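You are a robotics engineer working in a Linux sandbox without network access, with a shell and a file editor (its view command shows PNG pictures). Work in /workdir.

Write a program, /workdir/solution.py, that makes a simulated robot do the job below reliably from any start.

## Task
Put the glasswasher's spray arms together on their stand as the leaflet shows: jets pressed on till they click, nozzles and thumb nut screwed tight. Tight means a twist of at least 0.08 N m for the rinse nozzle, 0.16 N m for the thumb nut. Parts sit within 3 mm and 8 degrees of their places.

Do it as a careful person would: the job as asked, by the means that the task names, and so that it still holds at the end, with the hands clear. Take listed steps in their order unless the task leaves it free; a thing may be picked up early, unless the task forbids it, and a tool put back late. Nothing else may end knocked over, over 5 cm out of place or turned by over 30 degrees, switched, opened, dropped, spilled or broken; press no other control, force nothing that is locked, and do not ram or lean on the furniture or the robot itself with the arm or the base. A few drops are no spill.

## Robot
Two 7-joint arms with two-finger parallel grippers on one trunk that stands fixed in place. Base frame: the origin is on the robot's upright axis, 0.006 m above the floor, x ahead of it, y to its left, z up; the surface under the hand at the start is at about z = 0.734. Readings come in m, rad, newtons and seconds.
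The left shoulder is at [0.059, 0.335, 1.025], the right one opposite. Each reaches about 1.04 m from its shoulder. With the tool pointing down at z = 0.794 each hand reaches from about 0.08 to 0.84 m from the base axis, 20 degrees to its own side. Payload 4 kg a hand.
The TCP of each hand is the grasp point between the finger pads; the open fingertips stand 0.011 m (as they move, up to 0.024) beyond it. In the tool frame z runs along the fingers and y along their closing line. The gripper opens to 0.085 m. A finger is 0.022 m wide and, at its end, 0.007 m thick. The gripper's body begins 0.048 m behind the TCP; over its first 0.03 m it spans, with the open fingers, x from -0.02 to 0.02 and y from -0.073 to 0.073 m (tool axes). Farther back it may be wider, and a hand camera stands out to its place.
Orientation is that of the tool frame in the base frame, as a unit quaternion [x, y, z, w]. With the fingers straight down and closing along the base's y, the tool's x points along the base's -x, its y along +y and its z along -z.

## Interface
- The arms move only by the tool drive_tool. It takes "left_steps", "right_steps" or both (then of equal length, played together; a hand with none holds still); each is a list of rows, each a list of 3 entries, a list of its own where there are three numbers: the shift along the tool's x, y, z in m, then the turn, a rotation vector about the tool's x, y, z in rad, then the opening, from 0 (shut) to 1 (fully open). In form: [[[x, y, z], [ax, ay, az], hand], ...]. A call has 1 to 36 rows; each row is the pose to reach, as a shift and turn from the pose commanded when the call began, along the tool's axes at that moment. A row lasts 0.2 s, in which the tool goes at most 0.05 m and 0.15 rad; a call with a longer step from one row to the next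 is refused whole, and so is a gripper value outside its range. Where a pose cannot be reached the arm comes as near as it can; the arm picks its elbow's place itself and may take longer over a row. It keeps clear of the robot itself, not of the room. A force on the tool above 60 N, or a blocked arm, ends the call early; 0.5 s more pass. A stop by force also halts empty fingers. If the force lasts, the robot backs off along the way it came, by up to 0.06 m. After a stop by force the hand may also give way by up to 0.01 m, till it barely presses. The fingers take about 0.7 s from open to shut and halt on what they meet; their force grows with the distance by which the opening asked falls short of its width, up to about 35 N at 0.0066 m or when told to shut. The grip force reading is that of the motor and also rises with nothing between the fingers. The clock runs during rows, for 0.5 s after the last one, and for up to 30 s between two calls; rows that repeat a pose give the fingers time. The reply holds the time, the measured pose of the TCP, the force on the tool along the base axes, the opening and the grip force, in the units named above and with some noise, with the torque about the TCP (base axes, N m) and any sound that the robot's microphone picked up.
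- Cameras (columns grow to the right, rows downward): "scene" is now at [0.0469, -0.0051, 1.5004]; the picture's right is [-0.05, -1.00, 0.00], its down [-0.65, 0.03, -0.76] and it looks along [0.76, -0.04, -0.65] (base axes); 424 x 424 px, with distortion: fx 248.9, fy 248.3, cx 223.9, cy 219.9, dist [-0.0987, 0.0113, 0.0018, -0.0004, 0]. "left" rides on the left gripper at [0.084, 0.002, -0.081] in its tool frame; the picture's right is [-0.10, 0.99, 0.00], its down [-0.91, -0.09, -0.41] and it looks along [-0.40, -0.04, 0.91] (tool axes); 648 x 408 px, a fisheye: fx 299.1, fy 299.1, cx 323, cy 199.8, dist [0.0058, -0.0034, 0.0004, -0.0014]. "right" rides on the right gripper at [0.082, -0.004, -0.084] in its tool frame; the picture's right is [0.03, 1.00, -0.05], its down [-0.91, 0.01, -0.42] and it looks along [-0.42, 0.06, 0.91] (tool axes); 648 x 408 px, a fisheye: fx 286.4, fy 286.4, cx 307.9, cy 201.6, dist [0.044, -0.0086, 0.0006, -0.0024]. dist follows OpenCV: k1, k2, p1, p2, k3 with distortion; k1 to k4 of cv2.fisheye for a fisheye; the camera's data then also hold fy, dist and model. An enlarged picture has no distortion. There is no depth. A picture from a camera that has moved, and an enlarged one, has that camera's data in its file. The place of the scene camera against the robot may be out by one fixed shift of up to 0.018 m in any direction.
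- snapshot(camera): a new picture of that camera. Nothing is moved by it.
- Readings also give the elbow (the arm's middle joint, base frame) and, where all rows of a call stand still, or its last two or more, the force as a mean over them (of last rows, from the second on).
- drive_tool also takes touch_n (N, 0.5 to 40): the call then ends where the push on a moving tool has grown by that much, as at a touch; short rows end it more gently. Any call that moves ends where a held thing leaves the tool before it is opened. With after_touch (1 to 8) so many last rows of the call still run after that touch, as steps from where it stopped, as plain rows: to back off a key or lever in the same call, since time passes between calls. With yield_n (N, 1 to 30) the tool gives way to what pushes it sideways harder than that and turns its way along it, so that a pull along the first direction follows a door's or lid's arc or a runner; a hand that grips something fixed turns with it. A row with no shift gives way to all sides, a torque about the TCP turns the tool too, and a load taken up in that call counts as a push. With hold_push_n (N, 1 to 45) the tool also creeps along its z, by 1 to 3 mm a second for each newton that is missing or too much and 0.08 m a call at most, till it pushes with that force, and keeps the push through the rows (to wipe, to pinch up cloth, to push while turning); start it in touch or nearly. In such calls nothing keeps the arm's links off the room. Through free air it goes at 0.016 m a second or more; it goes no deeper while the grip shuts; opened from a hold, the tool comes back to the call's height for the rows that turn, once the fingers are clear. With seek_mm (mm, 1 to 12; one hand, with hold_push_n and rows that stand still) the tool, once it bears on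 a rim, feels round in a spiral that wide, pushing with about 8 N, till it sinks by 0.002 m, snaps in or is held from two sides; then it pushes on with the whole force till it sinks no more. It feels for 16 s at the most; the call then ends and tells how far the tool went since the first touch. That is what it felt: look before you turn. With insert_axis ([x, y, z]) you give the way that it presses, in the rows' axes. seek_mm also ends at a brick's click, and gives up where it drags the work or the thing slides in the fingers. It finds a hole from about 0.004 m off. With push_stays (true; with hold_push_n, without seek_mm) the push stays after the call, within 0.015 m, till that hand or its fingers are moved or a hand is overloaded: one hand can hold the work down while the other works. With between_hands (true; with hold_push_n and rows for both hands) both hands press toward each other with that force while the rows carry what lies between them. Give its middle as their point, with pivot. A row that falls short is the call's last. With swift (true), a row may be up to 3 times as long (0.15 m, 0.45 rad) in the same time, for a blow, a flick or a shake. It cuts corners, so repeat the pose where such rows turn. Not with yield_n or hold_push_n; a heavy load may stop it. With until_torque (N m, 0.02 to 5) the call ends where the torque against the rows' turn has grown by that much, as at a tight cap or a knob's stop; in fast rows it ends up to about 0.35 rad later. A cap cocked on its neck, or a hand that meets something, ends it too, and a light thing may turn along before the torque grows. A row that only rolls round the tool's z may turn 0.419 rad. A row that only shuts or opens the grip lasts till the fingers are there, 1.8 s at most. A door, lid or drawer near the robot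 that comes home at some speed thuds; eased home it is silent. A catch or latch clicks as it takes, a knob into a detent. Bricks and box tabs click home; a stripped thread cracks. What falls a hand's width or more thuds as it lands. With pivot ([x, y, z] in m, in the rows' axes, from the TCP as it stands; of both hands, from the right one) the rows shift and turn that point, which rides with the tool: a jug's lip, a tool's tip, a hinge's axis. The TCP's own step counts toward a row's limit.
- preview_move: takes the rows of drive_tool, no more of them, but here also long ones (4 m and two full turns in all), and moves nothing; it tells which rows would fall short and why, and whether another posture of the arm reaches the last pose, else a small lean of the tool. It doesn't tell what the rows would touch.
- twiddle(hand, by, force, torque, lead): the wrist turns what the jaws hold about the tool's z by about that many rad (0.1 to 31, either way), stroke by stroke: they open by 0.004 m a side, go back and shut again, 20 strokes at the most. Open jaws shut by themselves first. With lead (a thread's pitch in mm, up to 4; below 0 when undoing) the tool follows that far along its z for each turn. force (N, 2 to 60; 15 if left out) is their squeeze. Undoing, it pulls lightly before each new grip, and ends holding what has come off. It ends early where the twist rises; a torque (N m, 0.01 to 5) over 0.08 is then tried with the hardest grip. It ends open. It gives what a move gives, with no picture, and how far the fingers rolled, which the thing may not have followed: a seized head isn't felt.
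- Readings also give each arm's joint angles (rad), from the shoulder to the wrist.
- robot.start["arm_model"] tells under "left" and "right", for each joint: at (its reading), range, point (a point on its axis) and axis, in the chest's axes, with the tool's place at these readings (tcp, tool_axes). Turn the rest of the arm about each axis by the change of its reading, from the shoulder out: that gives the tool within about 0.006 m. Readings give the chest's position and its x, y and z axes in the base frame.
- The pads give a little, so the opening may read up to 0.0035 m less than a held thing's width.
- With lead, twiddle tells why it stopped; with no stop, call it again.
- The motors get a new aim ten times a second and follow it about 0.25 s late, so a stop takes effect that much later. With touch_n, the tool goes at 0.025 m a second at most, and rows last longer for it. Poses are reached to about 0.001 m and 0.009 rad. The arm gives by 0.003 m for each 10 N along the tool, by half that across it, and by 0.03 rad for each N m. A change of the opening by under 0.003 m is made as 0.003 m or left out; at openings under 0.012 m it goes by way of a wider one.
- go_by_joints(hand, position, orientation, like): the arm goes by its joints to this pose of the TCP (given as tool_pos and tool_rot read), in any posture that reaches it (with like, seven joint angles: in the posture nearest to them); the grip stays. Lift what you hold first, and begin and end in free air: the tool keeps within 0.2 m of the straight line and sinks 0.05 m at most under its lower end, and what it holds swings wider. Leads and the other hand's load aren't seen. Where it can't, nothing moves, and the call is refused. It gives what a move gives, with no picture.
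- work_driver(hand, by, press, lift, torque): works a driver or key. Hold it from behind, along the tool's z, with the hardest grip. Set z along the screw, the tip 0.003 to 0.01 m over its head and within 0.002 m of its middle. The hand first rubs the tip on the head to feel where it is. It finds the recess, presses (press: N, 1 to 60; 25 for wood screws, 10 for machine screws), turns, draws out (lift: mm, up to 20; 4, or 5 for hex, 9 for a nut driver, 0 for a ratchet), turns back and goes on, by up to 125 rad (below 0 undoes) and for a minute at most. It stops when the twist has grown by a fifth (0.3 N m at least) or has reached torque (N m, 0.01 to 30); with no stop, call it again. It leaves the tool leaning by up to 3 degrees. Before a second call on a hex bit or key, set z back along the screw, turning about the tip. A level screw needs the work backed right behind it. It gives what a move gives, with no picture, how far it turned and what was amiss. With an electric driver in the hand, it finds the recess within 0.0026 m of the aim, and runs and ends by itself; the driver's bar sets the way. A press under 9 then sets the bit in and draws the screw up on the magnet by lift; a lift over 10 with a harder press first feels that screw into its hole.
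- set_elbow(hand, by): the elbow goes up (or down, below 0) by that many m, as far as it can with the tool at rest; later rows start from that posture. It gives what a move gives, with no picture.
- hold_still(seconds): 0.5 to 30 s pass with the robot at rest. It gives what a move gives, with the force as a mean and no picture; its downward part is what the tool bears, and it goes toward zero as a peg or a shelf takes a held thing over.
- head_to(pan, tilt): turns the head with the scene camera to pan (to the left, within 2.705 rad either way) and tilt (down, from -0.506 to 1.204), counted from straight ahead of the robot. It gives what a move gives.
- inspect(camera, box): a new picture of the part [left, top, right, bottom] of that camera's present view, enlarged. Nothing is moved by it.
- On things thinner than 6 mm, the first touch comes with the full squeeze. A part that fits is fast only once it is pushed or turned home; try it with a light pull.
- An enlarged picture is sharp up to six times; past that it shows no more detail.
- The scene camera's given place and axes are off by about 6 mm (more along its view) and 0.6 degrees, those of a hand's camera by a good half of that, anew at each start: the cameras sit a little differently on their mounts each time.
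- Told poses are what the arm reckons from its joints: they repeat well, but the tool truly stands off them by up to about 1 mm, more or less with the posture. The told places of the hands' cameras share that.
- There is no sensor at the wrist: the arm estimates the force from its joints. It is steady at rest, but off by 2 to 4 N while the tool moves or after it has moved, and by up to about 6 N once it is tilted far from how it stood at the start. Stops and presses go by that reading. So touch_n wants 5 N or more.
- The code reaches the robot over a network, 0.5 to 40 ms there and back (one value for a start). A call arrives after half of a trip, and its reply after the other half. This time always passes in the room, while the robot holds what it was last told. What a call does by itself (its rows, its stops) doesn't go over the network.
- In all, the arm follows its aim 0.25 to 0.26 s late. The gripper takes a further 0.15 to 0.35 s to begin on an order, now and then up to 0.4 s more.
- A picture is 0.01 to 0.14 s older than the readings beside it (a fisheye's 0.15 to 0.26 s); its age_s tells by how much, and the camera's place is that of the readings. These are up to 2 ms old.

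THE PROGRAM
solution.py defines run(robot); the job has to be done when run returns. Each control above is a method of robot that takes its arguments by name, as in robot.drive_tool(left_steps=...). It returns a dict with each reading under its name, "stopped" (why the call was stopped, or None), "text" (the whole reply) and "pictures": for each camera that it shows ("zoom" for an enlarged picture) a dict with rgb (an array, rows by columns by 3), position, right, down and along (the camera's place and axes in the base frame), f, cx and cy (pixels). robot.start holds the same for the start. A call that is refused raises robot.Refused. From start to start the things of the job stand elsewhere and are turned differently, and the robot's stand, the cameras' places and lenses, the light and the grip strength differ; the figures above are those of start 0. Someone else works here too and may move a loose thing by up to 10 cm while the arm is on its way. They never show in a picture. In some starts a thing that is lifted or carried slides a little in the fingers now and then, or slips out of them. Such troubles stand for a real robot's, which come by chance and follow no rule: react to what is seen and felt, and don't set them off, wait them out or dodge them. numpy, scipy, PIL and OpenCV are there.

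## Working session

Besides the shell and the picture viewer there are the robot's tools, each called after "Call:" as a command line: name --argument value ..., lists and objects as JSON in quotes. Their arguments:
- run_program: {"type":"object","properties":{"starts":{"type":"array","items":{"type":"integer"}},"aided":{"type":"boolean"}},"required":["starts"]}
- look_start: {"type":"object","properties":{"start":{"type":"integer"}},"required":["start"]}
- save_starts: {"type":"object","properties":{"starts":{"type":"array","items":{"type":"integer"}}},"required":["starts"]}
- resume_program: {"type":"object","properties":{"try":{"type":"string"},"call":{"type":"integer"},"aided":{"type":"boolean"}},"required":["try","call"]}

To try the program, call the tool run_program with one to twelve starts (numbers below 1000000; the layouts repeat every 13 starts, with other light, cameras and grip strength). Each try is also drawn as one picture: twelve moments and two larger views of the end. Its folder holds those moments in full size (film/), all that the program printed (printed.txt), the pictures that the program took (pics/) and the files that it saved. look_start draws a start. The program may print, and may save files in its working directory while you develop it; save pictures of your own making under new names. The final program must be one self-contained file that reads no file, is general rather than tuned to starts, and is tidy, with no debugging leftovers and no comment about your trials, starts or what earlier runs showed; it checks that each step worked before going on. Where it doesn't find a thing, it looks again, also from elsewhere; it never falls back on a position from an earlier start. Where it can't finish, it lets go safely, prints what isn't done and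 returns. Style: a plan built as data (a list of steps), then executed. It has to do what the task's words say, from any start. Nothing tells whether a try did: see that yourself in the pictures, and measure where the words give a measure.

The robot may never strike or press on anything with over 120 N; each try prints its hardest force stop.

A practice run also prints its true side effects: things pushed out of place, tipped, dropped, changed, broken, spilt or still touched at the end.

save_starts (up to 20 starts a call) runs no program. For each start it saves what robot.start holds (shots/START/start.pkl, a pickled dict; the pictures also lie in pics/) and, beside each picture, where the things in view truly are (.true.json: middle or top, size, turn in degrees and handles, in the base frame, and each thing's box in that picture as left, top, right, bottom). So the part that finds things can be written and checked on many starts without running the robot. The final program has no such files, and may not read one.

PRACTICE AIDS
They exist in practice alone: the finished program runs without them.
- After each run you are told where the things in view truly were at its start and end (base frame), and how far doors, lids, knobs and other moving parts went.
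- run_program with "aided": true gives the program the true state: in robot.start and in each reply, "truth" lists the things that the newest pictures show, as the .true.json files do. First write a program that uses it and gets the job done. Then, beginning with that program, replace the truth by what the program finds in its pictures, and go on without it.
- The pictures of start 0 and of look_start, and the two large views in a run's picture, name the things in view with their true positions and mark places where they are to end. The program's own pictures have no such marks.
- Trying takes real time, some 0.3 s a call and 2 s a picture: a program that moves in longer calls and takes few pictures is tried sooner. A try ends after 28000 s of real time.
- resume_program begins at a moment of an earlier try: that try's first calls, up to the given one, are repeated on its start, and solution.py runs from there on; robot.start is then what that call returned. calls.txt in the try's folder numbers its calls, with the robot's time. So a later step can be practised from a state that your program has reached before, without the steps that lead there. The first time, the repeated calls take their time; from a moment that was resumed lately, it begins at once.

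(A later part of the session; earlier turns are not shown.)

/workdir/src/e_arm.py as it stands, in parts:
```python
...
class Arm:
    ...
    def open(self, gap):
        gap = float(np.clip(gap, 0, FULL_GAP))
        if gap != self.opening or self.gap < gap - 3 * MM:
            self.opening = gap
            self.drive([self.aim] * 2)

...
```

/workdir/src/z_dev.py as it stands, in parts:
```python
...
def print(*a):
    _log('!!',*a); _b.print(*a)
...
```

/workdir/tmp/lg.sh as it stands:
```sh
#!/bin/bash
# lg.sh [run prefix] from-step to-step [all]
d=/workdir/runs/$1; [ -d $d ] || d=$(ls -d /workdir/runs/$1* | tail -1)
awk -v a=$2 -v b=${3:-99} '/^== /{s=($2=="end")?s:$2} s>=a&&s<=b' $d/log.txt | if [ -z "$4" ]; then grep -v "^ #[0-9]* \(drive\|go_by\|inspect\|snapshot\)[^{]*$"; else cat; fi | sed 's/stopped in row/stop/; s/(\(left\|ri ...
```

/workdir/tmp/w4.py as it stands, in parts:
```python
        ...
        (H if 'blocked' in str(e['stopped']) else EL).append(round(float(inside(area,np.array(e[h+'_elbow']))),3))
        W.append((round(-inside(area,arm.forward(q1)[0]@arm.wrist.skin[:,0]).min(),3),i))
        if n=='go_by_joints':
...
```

Call:
run_program --starts '[14,16,18,23,25,26]' --aided true

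```text
start 14: the program ran to its end; ended at 1486 s after 694 calls; force stops 0; side effects: none; picture: runs/033_start14/film.png
truly, at the start (base frame, m): spindle stand middle [0.724, -0.079, 0.812], turned -85.0 degrees; bearing bush middle [0.556, -0.307, 0.759], turned 52.0 degrees; wash arm middle [0.679, 0.3, 0.765], turned 169.0 degrees; spacer sleeve middle [0.727, -0.329, 0.767], turned -76.0 degrees; rinse arm middle [0.694, -0.472, 0.763], turned -172.0 degrees; bearing bush middle [0.554, -0.382, 0.759], turned -163.0 degrees; wash jet middle [0.763, 0.207, 0.761], turned -121.0 degrees; wash jet middle [0.671, -0.36, 0.761], turned -62.0 degrees; wash jet middle [0.648, 0.17, 0.761], turned 170.0 degrees; wash jet middle [0.758, 0.141, 0.761], turned 121.0 degrees; rinse nozzle middle [0.658, -0.294, 0.762], turned -162.0 degrees; rinse nozzle middle [0.633, 0.232, 0.762], turned -63.0 degrees; thumb nut middle [0.717, -0.388, 0.762], turned -127.0 degrees; parts tray middle [0.68, -0.388, 0.756], turned -84.0 degrees; parts tray middle [0.694, 0.234, 0.756], turned -94.0 degrees
truly, at the end (base frame, m): spindle stand middle [0.724, -0.079, 0.812], turned -85.0 degrees; bearing bush middle [0.724, -0.079, 0.856], turned 29.0 degrees; wash arm middle [0.724, -0.08, 0.794], turned 94.0 degrees; spacer sleeve middle [0.724, -0.08, 0.817], turned -50.0 degrees; rinse arm middle [0.724, -0.079, 0.841], turned -173.0 degrees; bearing bush middle [0.724, -0.079, 0.775], turned -173.0 degrees; wash jet middle [0.719, -0.02, 0.807], turned -133.0 degrees; wash jet middle [0.732, -0.19, 0.807], turned -88.0 degrees; wash jet middle [0.728, -0.139, 0.807], turned 159.0 degrees; wash jet middle [0.715, 0.031, 0.807], turned 127.0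 degrees; rinse nozzle middle [0.637, -0.089, 0.854], turned 10.0 degrees; rinse nozzle middle [0.811, -0.069, 0.854], turned 18.0 degrees; thumb nut middle [0.724, -0.079, 0.873], turned -156.0 degrees
The spray arms are assembled.

start 16: the program ran to its end; ended at 1355 s after 633 calls; force stops 0; side effects: none; picture: runs/033_start16/film.png
truly, at the start (base frame, m): spindle stand middle [0.726, -0.132, 0.816], turned -104.0 degrees; bearing bush middle [0.763, -0.37, 0.758], turned -75.0 degrees; wash arm middle [0.699, 0.249, 0.764], turned -158.0 degrees; spacer sleeve middle [0.751, -0.295, 0.766], turned -79.0 degrees; rinse arm middle [0.685, -0.453, 0.762], turned -163.0 degrees; bearing bush middle [0.572, -0.381, 0.758], turned 18.0 degrees; wash jet middle [0.754, 0.162, 0.76], turned -138.0 degrees; wash jet middle [0.641, 0.174, 0.76], turned 94.0 degrees; wash jet middle [0.66, -0.29, 0.76], turned -46.0 degrees; wash jet middle [0.783, 0.104, 0.76], turned -23.0 degrees; rinse nozzle middle [0.683, 0.087, 0.761], turned -134.0 degrees; rinse nozzle middle [0.654, -0.38, 0.761], turned 88.0 degrees; thumb nut middle [0.56, -0.328, 0.761], turned 61.0 degrees; parts tray middle [0.687, -0.391, 0.753], turned -88.0 degrees; parts tray middle [0.704, 0.187, 0.753], turned -87.0 degrees
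truly, at the end (base frame, m): spindle stand middle [0.726, -0.132, 0.816], turned -104.0 degrees; bearing bush middle [0.727, -0.132, 0.865], turned -57.0 degrees; wash arm middle [0.726, -0.132, 0.796], turned -105.0 degrees; spacer sleeve middle [0.726, -0.132, 0.822], turned -28.0 degrees; rinse arm middle [0.726, -0.132, 0.849], turned 166.0 degrees; bearing bush middle [0.726, -0.132, 0.775], turned 80.0 degrees; wash jet middle [0.71, -0.196, 0.811], turned -136.0 degrees; wash jet middle [0.743, -0.068, 0.811], turned 80.0 degrees; wash jet middle [0.757, -0.014, 0.811], turned -46.0 degrees; wash jet middle [0.695, -0.251, 0.811], turned -53.0 degrees; rinse nozzle middle [0.632, -0.108, 0.863], turned 20.0 degrees; rinse nozzle middle [0.82, -0.156, 0.863], turned -105.0 degrees; thumb nut middle [0.726, -0.132, 0.884], turned -47.0 degrees
The spray arms are assembled.

start 18: the program ran to its end; ended at 1555 s after 744 calls; force stops 0; side effects: none; picture: runs/033_start18/film.png
truly, at the start (base frame, m): spindle stand middle [0.715, 0.01, 0.815], turned -116.0 degrees; bearing bush middle [0.744, -0.304, 0.76], turned -177.0 degrees; wash arm middle [0.693, 0.401, 0.766], turned -179.0 degrees; spacer sleeve middle [0.743, -0.249, 0.768], turned -36.0 degrees; rinse arm middle [0.671, -0.402, 0.764], turned 179.0 degrees; bearing bush middle [0.593, -0.321, 0.76], turned 163.0 degrees; wash jet middle [0.766, 0.305, 0.762], turned -108.0 degrees; wash jet middle [0.668, 0.269, 0.762], turned 126.0 degrees; wash jet middle [0.648, 0.228, 0.762], turned 131.0 degrees; wash jet middle [0.661, -0.328, 0.762], turned 23.0 degrees; rinse nozzle middle [0.681, -0.227, 0.764], turned -7.0 degrees; rinse nozzle middle [0.758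, 0.2, 0.764], turned -11.0 degrees; thumb nut middle [0.57, -0.215, 0.763], turned -39.0 degrees; parts tray middle [0.692, -0.314, 0.757], turned -92.0 degrees
truly, at the end (base frame, m): spindle stand middle [0.715, 0.01, 0.815], turned -116.0 degrees; bearing bush middle [0.715, 0.009, 0.776], turned -180.0 degrees; wash arm middle [0.715, 0.009, 0.796], turned 64.0 degrees; spacer sleeve middle [0.716, 0.009, 0.821], turned 33.0 degrees; rinse arm middle [0.715, 0.01, 0.846], turned 153.0 degrees; bearing bush middle [0.716, 0.01, 0.862], turned 148.0 degrees; wash jet middle [0.766, 0.114, 0.81], turned -119.0 degrees; wash jet middle [0.743, 0.066, 0.81], turned 87.0 degrees; wash jet middle [0.664, -0.095, 0.81], turned 88.0 degrees; wash jet middle [0.688, -0.047, 0.81], turned 24.0 degrees; rinse nozzle middle [0.798, -0.032, 0.859], turned -5.0 degrees; rinse nozzle middle [0.633, 0.051, 0.859], turned -31.0 degrees; thumb nut middle [0.715, 0.01, 0.879], turned 10.0 degrees
put on the lower bush: the bush is no longer between the fingers
put on nozzle 2: the nozzle is not where it was seen
The spray arms are assembled.

start 23: the program ran to its end; ended at 1294 s after 623 calls; force stops 0; side effects: none; picture: runs/033_start23/film.png
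truly, at the start (base frame, m): spindle stand middle [0.606, -0.483, 0.811], turned -96.0 degrees; bearing bush middle [0.306, -0.553, 0.755], turned 7.0 degrees; wash arm middle [0.854, -0.155, 0.761], turned 166.0 degrees; spacer sleeve middle [0.48, -0.628, 0.763], turned -60.0 degrees; rinse arm middle [0.327, -0.738, 0.759], turned 153.0 degrees; bearing bush middle [0.445, -0.697, 0.755], turned 103.0 degrees; wash jet middle [0.75, -0.184, 0.757], turned -94.0 degrees; wash jet middle [0.348, -0.656, 0.757], turned 39.0 degrees; wash jet middle [0.385, -0.593, 0.757], turned 41.0 degrees; rinse nozzle middle [0.82, -0.276, 0.758], turned -92.0 degrees; rinse nozzle middle [0.869, -0.226, 0.758], turned 95.0 degrees; thumb nut middle [0.303, -0.613, 0.758], turned -35.0 degrees; parts tray middle [0.381, -0.679, 0.751], turned -122.0 degrees
truly, at the end (base frame, m): spindle stand middle [0.606, -0.483, 0.811], turned -96.0 degrees; bearing bush middle [0.606, -0.483, 0.857], turned 15.0 degrees; wash arm middle [0.606, -0.484, 0.791], turned 83.0 degrees; spacer sleeve middle [0.606, -0.484, 0.816], turned 25.0 degrees; rinse arm middle [0.606, -0.484, 0.842], turned 176.0 degrees; bearing bush middle [0.606, -0.483, 0.771], turned -156.0 degrees; wash jet middle [0.613, -0.421, 0.806], turned -90.0 degrees; wash jet middle [0.619, -0.368, 0.806], turned -100.0 degrees; wash jet middle [0.599, -0.547, 0.806], turned 106.0 degrees; wash jet middle [0.593, -0.6, 0.806], turned 49.0 degrees; rinse nozzle middle [0.699, -0.49, 0.855], turned -135.0 degrees; rinse nozzle middle [0.514, -0.477, 0.855], turned 54.0 degrees; thumb nut middle [0.606, -0.483, 0.875], turned 16.0 degrees; parts tray middle [0.381, -0.679, 0.751], turned -122.0 degrees
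put on the lower bush: the bush is not where it was seen
The spray arms are assembled.

start 25: the program ran to its end; ended at 612 s after 353 calls; force stops 0; side effects: none; picture: runs/033_start25/film.png
truly, at the start (base frame, m): spindle stand middle [0.72, -0.136, 0.804], turned -116.0 degrees; bearing bush middle [0.558, -0.362, 0.747], turned 103.0 degrees; wash arm middle [0.7, 0.218, 0.754], turned -167.0 degrees; spacer sleeve middle [0.757, -0.325, 0.755], turned -144.0 degrees; rinse arm middle [0.624, -0.499, 0.751], turned -3.0 degrees; bearing bush middle [0.713, -0.409, 0.747], turned -29.0 degrees; wash jet middle [0.646, -0.326, 0.749], turned 116.0 degrees; wash jet middle [0.663, 0.111, 0.749], turned 62.0 degrees; wash jet middle [0.627, -0.381, 0.749], turned 14.0 degrees; wash jet middle [0.784, 0.041, 0.749], turned 170.0 degrees; rinse nozzle middle [0.784, 0.143, 0.751], turned -112.0 degrees; rinse nozzle middle [0.693, 0.068, 0.751], turned -49.0 degrees; thumb nut middle [0.545, -0.303, 0.75], turned 155.0 degrees; parts tray middle [0.662, -0.407, 0.743], turned -103.0 degrees; parts tray middle [0.728, 0.135, 0.743], turned -88.0 degrees
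truly, at the end (base frame, m): spindle stand middle [0.72, -0.136, 0.804], turned -116.0 degrees; bearing bush middle [0.72, -0.136, 0.764], turned 151.0 degrees; wash arm middle [0.72, -0.136, 0.785], turned -115.0 degrees; spacer sleeve middle [0.757, -0.325, 0.755], turned -144.0 degrees; rinse arm middle [0.624, -0.499, 0.751], turned -3.0 degrees; bearing bush middle [0.713, -0.409, 0.747], turned -29.0 degrees; wash jet middle [0.747, -0.077, 0.799], turned 151.0 degrees; wash jet middle [0.663, 0.111, 0.749], turned 62.0 degrees; wash jet middle [0.771, -0.027, 0.799], turned 20.0 degrees; wash jet middle [0.693, -0.195, 0.799], turned 177.0 degrees; rinse nozzle middle [0.784, 0.143, 0.751], turned -112.0 degrees; rinse nozzle middle [0.693, 0.068, 0.751], turned -49.0 degrees; thumb nut middle [0.545, -0.303, 0.75], turned 155.0 degrees; parts tray middle [0.662, -0.407, 0.743], turned -103.0 degrees
click on jet 4: the jet is not where it was seen
click on jet 4: the jet is not where it was seen
click on jet 4: the jet is not where it was seen
click on jet 4: the jet is not where it was seen
click on jet 4: the jet is not where it was seen
click on jet 4: the jet is not where it was seen
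click on jet 4: the jet is not where it was seen
Not done: click on jet 4; put on the sleeve; put on the rinse arm; put on nozzle 1; put on nozzle 2; screw nozzle 1 tight; screw nozzle 2 tight; put on the upper bush; put on the thumb nut; screw the thumb nut tight; set the arms as the leaflet shows

start 26: the program ran to its end; ended at 1297 s after 621 calls; force stops 0; side effects: none; picture: runs/033_start26/film.png
truly, at the start (base frame, m): spindle stand middle [0.729, -0.067, 0.806], turned -69.0 degrees; bearing bush middle [0.573, -0.329, 0.745], turned -89.0 degrees; wash arm middle [0.743, 0.354, 0.752], turned -10.0 degrees; spacer sleeve middle [0.744, -0.363, 0.754], turned 157.0 degrees; rinse arm middle [0.677, -0.484, 0.749], turned -16.0 degrees; bearing bush middle [0.548, -0.384, 0.745], turned 11.0 degrees; wash jet middle [0.791, 0.259, 0.747], turned 75.0 degrees; wash jet middle [0.689, 0.273, 0.747], turned -137.0 degrees; wash jet middle [0.675, 0.203, 0.747], turned 87.0 degrees; wash jet middle [0.776, 0.178, 0.747], turned 176.0 degrees; rinse nozzle middle [0.655, -0.345, 0.749], turned 145.0 degrees; rinse nozzle middle [0.632, -0.388, 0.749], turned -6.0 degrees; thumb nut middle [0.718, -0.422, 0.748], turned -159.0 degrees; parts tray middle [0.673, -0.405, 0.741], turned -95.0 degrees
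truly, at the end (base frame, m): spindle stand middle [0.729, -0.067, 0.806], turned -69.0 degrees; bearing bush middle [0.729, -0.067, 0.763], turned -21.0 degrees; wash arm middle [0.729, -0.067, 0.785], turned -68.0 degrees; spacer sleeve middle [0.73, -0.067, 0.812], turned 147.0 degrees; rinse arm middle [0.729, -0.067, 0.84], turned 20.0 degrees; bearing bush middle [0.729, -0.067, 0.857], turned 31.0 degrees; wash jet middle [0.682, 0.051, 0.801], turned 5.0 degrees; wash jet middle [0.755, -0.131, 0.801], turned 167.0 degrees; wash jet middle [0.777, -0.186, 0.801], turned 35.0 degrees; wash jet middle [0.704, -0.003, 0.801], turned 150.0 degrees; rinse nozzle middle [0.634, -0.102, 0.854], turned 146.0 degrees; rinse nozzle middle [0.824, -0.032, 0.854], turned 12.0 degrees; thumb nut middle [0.729, -0.067, 0.876], turned 169.0 degrees
The spray arms are assembled.
```

```bash
cd /workdir && cp -r src old/src_033; cat > tmp/sum.py <<'E'
"""per-run metrics from dev logs"""
import sys,re,glob,numpy as np
for d in sorted(glob.glob(f'/workdir/runs/{sys.argv[1]}*')):
    t=open(d+'/log.txt').read(); F=lambda p:re.findall(p,t); out=[]; felt=None
    for n,a,dep,foot in F(r'offer (.*?) aside \[(.*?)\] depth (\S+) foot (\S+)'):
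        if '6.5' in a: felt=float(foot); out.append(f'({dep})')
        elif 'noz' in n or 'nut' in n: out[-1]+=f'{n[0]}{felt-float(foot):.1f}'
        else: out.append(f'{float(dep):.0f}')
    lo=lambda p:min(map(float,F(p)),default=9)
    print(d.split('/')[-1][9:],'offers',*out,'| push',*[m for m in F(r"hold_push_n': (\d+)\} \{'heard': '\w*snap")],'| twist',*F(r'try_twist (\S+)'),'| strokes',len(F(r'  stroke ')),'hops',len(F('go_by')))
    print('     heights',*F(r'heights_on \[(-?\d+\.\d)\]'),'| min: loose %.2f held %.2f stand %.2f arm %.2f on %.2f'%tuple(lo(p) for p in(r'search check_loose \[(\S{4})',r'\n    check_held (\S+)',r'search track \[(\S{4})',r'search track_arm \[(\S{4})',r'search heights_on \[(\S{4})')),F(r'== end.*wall (\d+)'),*set(F(r"heard': '(?!snap')(.*?)'")),*set(F('blocked|REFUSED')))
E
python3 tmp/sum.py 033; sed -i 's/arm.forward(q1)\[0\]@arm/arm.forward(q1)[0]@arm/' tmp/w4.py; python3 tmp/w4.py 033 | sed 's/np.float64//'; tmp/lg.sh 033_start25 9 9 | cut -c1-190 | head -30
```

```text
14 offers 106 94 7 7 7 6 71 44 (0.0)n3.8 (1.1)n4.3 24 (1.5)t3.5 | push 18 22 18 26 | twist 0.04 0.04 0.08 0.11 0.10 0.06 0.12 0.09 0.00 0.18 -0.03 0.11 0.08 0.13 0.17 0.27 0.31 | strokes 59 hops 51
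     heights 2.2 0.5 2.2 2.3 2.0 0.5 2.6 0.3 2.6 4.4 0.1 0.4 1.6 6.7 -0.3 | min: loose 0.70 held 0.52 stand 0.38 arm 0.26 on 0.48 ['2379']
16 offers 117 102 7 7 8 6 78 48 (-1.3)n3.7 (-0.2)n3.5 27 (0.8)t4.6 | push 26 30 26 22 | twist -0.02 0.23 0.01 0.23 0.60 | strokes 47 hops 47
     heights 3.3 0.9 0.6 2.8 4.8 1.3 0.7 2.2 3.2 1.3 3.9 0.7 1.6 7.1 3.5 3.5 0.9 0.2 0.9 8.5 -0.4 | min: loose 0.70 held 0.51 stand 0.41 arm 0.30 on 0.52 ['2130']
18 offers 113 99 6 7 7 5 77 46 (-0.1)n3.4 (1.7)n3.8 26 (4.1)t2.8 | push 18 30 30 18 | twist 0.05 0.32 0.24 0.41 | strokes 51 hops 71
     heights 0.2 -0.4 0.5 0.9 2.5 0.6 2.7 0.2 -0.1 3.3 1.7 -0.5 -0.1 -0.0 4.8 -2.6 | min: loose 0.02 held 0.43 stand 0.40 arm 0.23 on 0.55 ['2358'] blocked
23 offers 112 99 7 6 8 7 76 46 (0.4)n1.8n0.9n4.8 (0.3)n4.3 26 (1.6)t0.9t0.1t4.4 | push 13 26 18 22 | twist 0.14 0.16 0.53 | strokes 42 hops 34
     heights 1.8 -0.4 1.1 1.1 3.4 2.2 0.7 -0.4 1.0 4.4 4.3 -0.6 -0.4 -0.3 5.1 -2.2 | min: loose 0.05 held 0.37 stand 0.37 arm 0.37 on 0.45 ['2052']
25 offers 115 100 6 6 7 | push 18 18 22 | twist | strokes 0 hops 54
     heights 3.1 -0.4 1.8 2.1 2.0 3.7 5.7 1.1 | min: loose 0.17 held 0.46 stand 0.38 arm 0.43 on 0.52 ['804']
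26 offers 122 108 7 6 7 9 82 50 (-1.5)n4.0 (-1.3)n4.7 29 (1.7)t4.6 | push 22 26 18 18 | twist 0.28 0.24 0.63 | strokes 47 hops 46
     heights 0.9 2.1 1.7 1.9 0.8 1.1 2.0 0.6 3.3 3.0 -0.9 0.1 1.4 7.2 0.0 | min: loose 0.66 held 0.47 stand 0.38 arm 0.34 on 0.50 ['2038']
start14 sink,jut,like-err,t [0.021 0.003 0.2   7.9  ] tmin 1.2 elbow min 0.039 hits [] jut ((0.013), 343)
start16 sink,jut,like-err,t [0.019 0.    0.09  9.7  ] tmin 1.3 elbow min -0.028 hits [] jut ((0.029), 30)
start18 sink,jut,like-err,t [0.024 0.    0.21  9.8  ] tmin 1.2 elbow min 0.057 hits [0.185] jut ((0.022), 15)
start23 sink,jut,like-err,t [0.021 0.    0.23  9.   ] tmin 1.3 elbow min 0.055 hits [] jut ((0.026), 155)
start25 sink,jut,like-err,t [0.024 0.    0.14  9.6  ] tmin 1.2 elbow min 0.055 hits [] jut ((0.008), 255)
start26 sink,jut,like-err,t [0.025 0.008 0.17  8.3  ] tmin 1.2 elbow min 0.062 hits [] jut ((0.033), 135)
[[-3.0543 -2.1991 -3.0543  0.0349 -3.0543 -2.042  -3.0543]
 [ 3.0543  2.1991  3.0543  2.5307  3.0543  2.042   3.0543]]
== 9 click on jet 4 (call 234, t 413, cpu 36, wall 574)
 choose_grasp 13.4 right lean -0.30->0.90 at [-19 0 18] twist -1.58->-0.81 stretch 0.388->0.413 tilt 1.6->0.4
 search check_loose [0.17 0.17]
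!! click on jet 4: the jet is not where it was seen
 search track [0.65 0.63]
 search track_arm [0.62 0.62 0.53]
 track [719.3 -135.0 736.4] 65.5 stand err[-0.7 1.0 0.0] yaw 1.5 tilt 0.0/0; rel -0.1 wash arm err[-0.5 1.7 0.7] yaw 0.4 tilt 0.3/0
 candidates yellow r=9 0.28 0.26 0.25 0.24 0.00 0.00 0.00
 identify 0.22 jet err[-160.7 -78.1 -3.7] tilt 90.0/0 [502 33 745] | jet.0:.12 jet3.1:.09 jet.5:.16 jet1.6:.22
 candidates yellow r=9 0.19 0.18 0.07 0.03 0.01 0.00 0.00
 identify 0.44 jet err[-256.4 -166.3 -53.5] tilt 90.0/0 [437 -361 746] | jet.0:.15 jet3.1:.17 jet.5:.20 jet1.6:.44
 choose_grasp 13.4 right lean -0.30->0.90 at [-19 0 18] twist -1.58->-0.81 stretch 0.389->0.413 tilt 1.6->0.4
 search check_loose [0.19 0.16]
!! click on jet 4: the jet is not where it was seen
 search track [0.67 0.66]
 search track_arm [0.62 0.62 0.55]
 track [719.3 -135.1 736.4] 65.4 stand err[-0.7 0.9 0.1] yaw 1.4 tilt 0.0/0; rel -0.0 wash arm err[-0.4 1.7 0.7] yaw 0.4 tilt 0.3/0
 candidates black r=17 0.65 0.43 0.18 0.01
 candidates yellow r=9 0.25 0.25 0.19 0.18 0.00 0.00 0.00
 identify 0.68 nut err[0.4 0.4 0.0] tilt 0.0/0 [545 -303 750] | nut.0:.68 nut3.1:.42
 identify 0.22 jet err[-160.9 -77.6 -3.7] tilt 90.0/0 [502 33 745] | jet.0:.12 jet3.1:.09 jet.5:.16 jet1.6:.22
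 candidates yellow r=9 0.20 0.09 0.05 0.00 0.00 0.00 0.00
 identify 0.47 jet err[-256.7 -166.6 -53.5] tilt 90.0/0 [436 -362 745] | jet.0:.16 jet3.1:.16 jet.5:.21 jet1.6:.47
 choose_grasp 13.4 right lean -0.30->0.90 at [-19 0 18] twist -1.59->-0.81 stretch 0.389->0.413 tilt 1.6->0.4
 search check_loose [0.18 0.16]
!! click on jet 4: the jet is not where it was seen
 search track [0.67 0.66]
 search track_arm [0.62 0.62 0.53]
 track [719.4 -135.0 736.4] 65.3 stand err[-0.6 1.0 0.0] yaw 1.3 tilt 0.0/0; rel 0.0 wash arm err[-0.4 1.7 0.6] yaw 0.4 tilt 0.3/0
 candidates black r=17 0.65 0.39 0.16 0.01
```

```bash
cd /workdir && tmp/lg.sh 033_start25 2 2 all | grep -v "drive\|go_by" | cut -c1-130; tmp/lg.sh 033_start25 9 9 all | grep -B1 "candidates yellow" | grep inspect | head -3; tmp/lg.sh 033_start14 14 15 | grep "stroke\|twist\|stance" | cut -c1-130 | sed 's/\.0//g' | awk 'NR<=2 || NR>11' | head -24
```

```text
== 2 find the parts (call 64, t 108, cpu 8, wall 119)
 #68 snapshot 
 outline_tray [664 -405 751] [334 282]
 #69 inspect [156, 0, 484, 328]
 candidates blue r=25 0.19 0.16 0.05 0.04
 candidates steel r=18 0.58 0.15 0.15 0.14
 candidates white r=16 0.76 0.73 0.28 0.27 0.25
 candidates black r=12 0.79 0.32 0.22 0.10
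 candidates black r=17 0.60 0.27 0.26 0.26
 candidates yellow r=9 0.66 0.64 0.18 0.15 0.11 0.05 0.02
 candidates brass r=10 0.34 0.31 0.22 0.16 0.05
 #70 inspect [192, 10, 300, 118]
 identify 0.90 sleeve err[-0.6 2.4 0.2] tilt 0.0/0 [756 -323 755] | sle.0:.90 nut.0:.19 nut3.1:.19
 #71 inspect [266, 42, 374, 150]
 identify 0.70 bush err[0.3 1.6 1.0] tilt 0.0/0 [713 -407 748] | bus.0:.70
 #72 inspect [232, 173, 340, 281]
 identify 0.82 bush err[0.6 0.7 1.0] tilt 0.0/0 [559 -361 748] | bus.0:.82
 #73 inspect [244, 116, 352, 224]
 identify 0.97 jet err[0.7 1.7 0.6] tilt 0.0/0 [628 -379 750] | jet.0:.97 jet3.1:.54 noz.0:.29 noz3.1:.28
 #74 inspect [198, 103, 306, 211]
 identify 0.97 jet err[-0.5 0.9 0.5] tilt 0.0/0 [645 -325 749] | jet.0:.97 jet3.1:.56 noz.0:.35 noz3.1:.34
 #75 inspect [185, 185, 293, 293]
 identify 0.73 nut err[-0.5 0.7 0.4] tilt 0.0/0 [545 -302 750] | nut.0:.73 nut3.1:.39
 search make_out_arm [0.58 0.58 0.58 0.57 0.48]
 make_out_arm 0.58 rinse arm err[1.0 1.9 0.7] yaw 0.4 tilt 0.0/0 tilt 0.00
 #76 inspect [365, 0, 473, 108]
 identify 0.00 nozzle err[171.7 -619.4 -4.2] tilt 0.0/0 [865 -551 747] | noz.0:.00 noz3.1:.00 noz.5:.00 noz1.6:.00 noz2.5:.00
 search make_out_arm [0.19 0.19 0.18 0.17 0.17]
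 make_out_arm 0.19 wash arm err[179.8 -744.8 -4.2] yaw 72.0 tilt 0.0/0 tilt 0.00
 #77 inspect [239, 261, 347, 369]
 identify 0.46 jet err[-191.9 18.3 -3.4] tilt 90.0/0 [435 -363 746] | jet.0:.16 jet3.1:.16 jet.5:.20 jet1.6:.46
 #81 snapshot 
 outline_tray [731 136 751] [283 334]
 #82 inspect [187, 26, 467, 306]
 candidates blue r=25 0.60 0.16 0.06 0.05
 candidates yellow r=9 0.65 0.64 0.42 0.33 0.26 0.21 0.13
 candidates brass r=10 0.78 0.73 0.34 0.32 0.27
 #83 inspect [330, 122, 438, 230]
 identify 0.77 nozzle err[1.5 0.1 0.5] tilt 0.0/0 [694 68 751] | jet.0:.19 jet3.1:.22 noz.0:.77 noz3.1:.47
 #84 inspect [254, 75, 362, 183]
 identify 0.78 nozzle err[0.9 -0.1 0.3] tilt 0.0/0 [785 143 751] | jet.0:.21 jet3.1:.24 noz.0:.78 noz3.1:.40
 #85 inspect [327, 51, 435, 159]
 identify 0.92 jet err[1.0 0.3 0.4] tilt 0.0/0 [785 41 749] | jet.0:.92 jet3.1:.57
 search make_out_arm [0.60 0.60 0.60 0.59 0.59]
 make_out_arm 0.60 wash arm err[1.4 -0.4 -0.5] yaw 0.5 tilt 0.0/0 tilt 0.00
 #248 inspect [167, 0, 473, 306]
 #252 inspect [156, 0, 482, 326]
 #270 inspect [158, 0, 484, 326]
 choose_stance right lean 0.66 swing 1.7
 stroke [811 -70 857] yaw -151 tilt 0 | [724 -79 841] yaw -174 tilt 0 q3 -0.34
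 stroke [811 -69 855] yaw 149 tilt 0 | [724 -79 841] yaw -174 tilt 0 q3 -0.27
 stroke [811 -70 854] yaw 69 tilt 0 | [724 -79 841] yaw -174 tilt 0 q3 -0.28
 stroke [811 -70 854] yaw 18 tilt 0 | [724 -79 841] yaw -174 tilt 0 q3 -0.28
 stroke [811 -70 854] yaw 17 tilt 0 | [723 -79 841] yaw -174 tilt 0 q3 -0.28
 stroke [811 -70 854] yaw 18 tilt 0 | [724 -79 841] yaw -174 tilt 0 q3 -0.26
 try_twist 04 dT 00 dF 07 grip 35.4 [811 -69 854] yaw 18 tilt 0 | [724 -79 841] yaw -174 tilt 0
 stroke [811 -70 854] yaw 18 tilt 0 | [723 -79 841] yaw -174 tilt 0 q3 -0.27
 try_twist 04 dT -03 dF 0.10 grip 36.1 [811 -70 854] yaw 18 tilt 0 | [723 -79 841] yaw -174 tilt 0
 stroke [811 -70 854] yaw 18 tilt 0 | [723 -79 841] yaw -174 tilt 0 q3 -0.25
 try_twist 08 dT 06 dF 0.11 grip 36.3 [811 -70 854] yaw 18 tilt 0 | [724 -79 841] yaw -174 tilt 0
 stroke [811 -71 854] yaw 17 tilt 0 | [723 -79 841] yaw -174 tilt 0 q3 -0.27
 try_twist 0.11 dT 0.12 dF 0.11 grip 35.5 [811 -69 854] yaw 18 tilt 0 | [723 -79 841] yaw -174 tilt 0
 stroke [811 -69 854] yaw 18 tilt 0 | [724 -79 841] yaw -174 tilt 0 q3 -0.27
 try_twist 0.10 dT 0.13 dF 07 grip 35.4 [811 -70 854] yaw 17 tilt 0 | [723 -79 841] yaw -174 tilt 0
 stroke [811 -70 854] yaw 18 tilt 0 | [723 -79 841] yaw -174 tilt 0 q3 -0.27
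 try_twist 06 dT 05 dF 07 grip 35.7 [811 -70 854] yaw 18 tilt 0 | [723 -79 841] yaw -174 tilt 0
 stroke [811 -70 854] yaw 17 tilt 0 | [723 -79 841] yaw -174 tilt 0 q3 -0.27
 try_twist 0.12 dT 0.10 dF 0.14 grip 36 [811 -70 854] yaw 18 tilt 0 | [723 -79 841] yaw -174 tilt 0
 stroke [811 -70 854] yaw 18 tilt 0 | [724 -79 841] yaw -174 tilt 0 q3 -0.26
 try_twist 09 dT 09 dF 08 grip 35.9 [811 -69 854] yaw 18 tilt 0 | [723 -79 841] yaw -174 tilt 0
 stroke [810 -69 854] yaw 18 tilt 0 | [723 -79 841] yaw -174 tilt 0 q3 -0.27
 try_twist 00 dT -06 dF 07 grip 36.2 [811 -70 854] yaw 18 tilt 0 | [723 -79 841] yaw -174 tilt 0
```

```bash
cd /workdir && wc -l src/*.py && ls runs | tail -20
```

```text
   124 src/a_base.py
   165 src/b_shapes.py
   138 src/c_kit.py
   216 src/d_vision.py
   283 src/e_arm.py
   228 src/f_bench.py
   346 src/g_moves.py
   494 src/h_job.py
    51 src/i_plan.py
   120 src/z_dev.py
  2165 total
030_start1
030_start10
030_start11
030_start12
030_start13
030_start2
030_start3
030_start4
030_start5
030_start6
030_start7
030_start8
031_start10
032_start10
033_start14
033_start16
033_start18
033_start23
033_start25
033_start26
```

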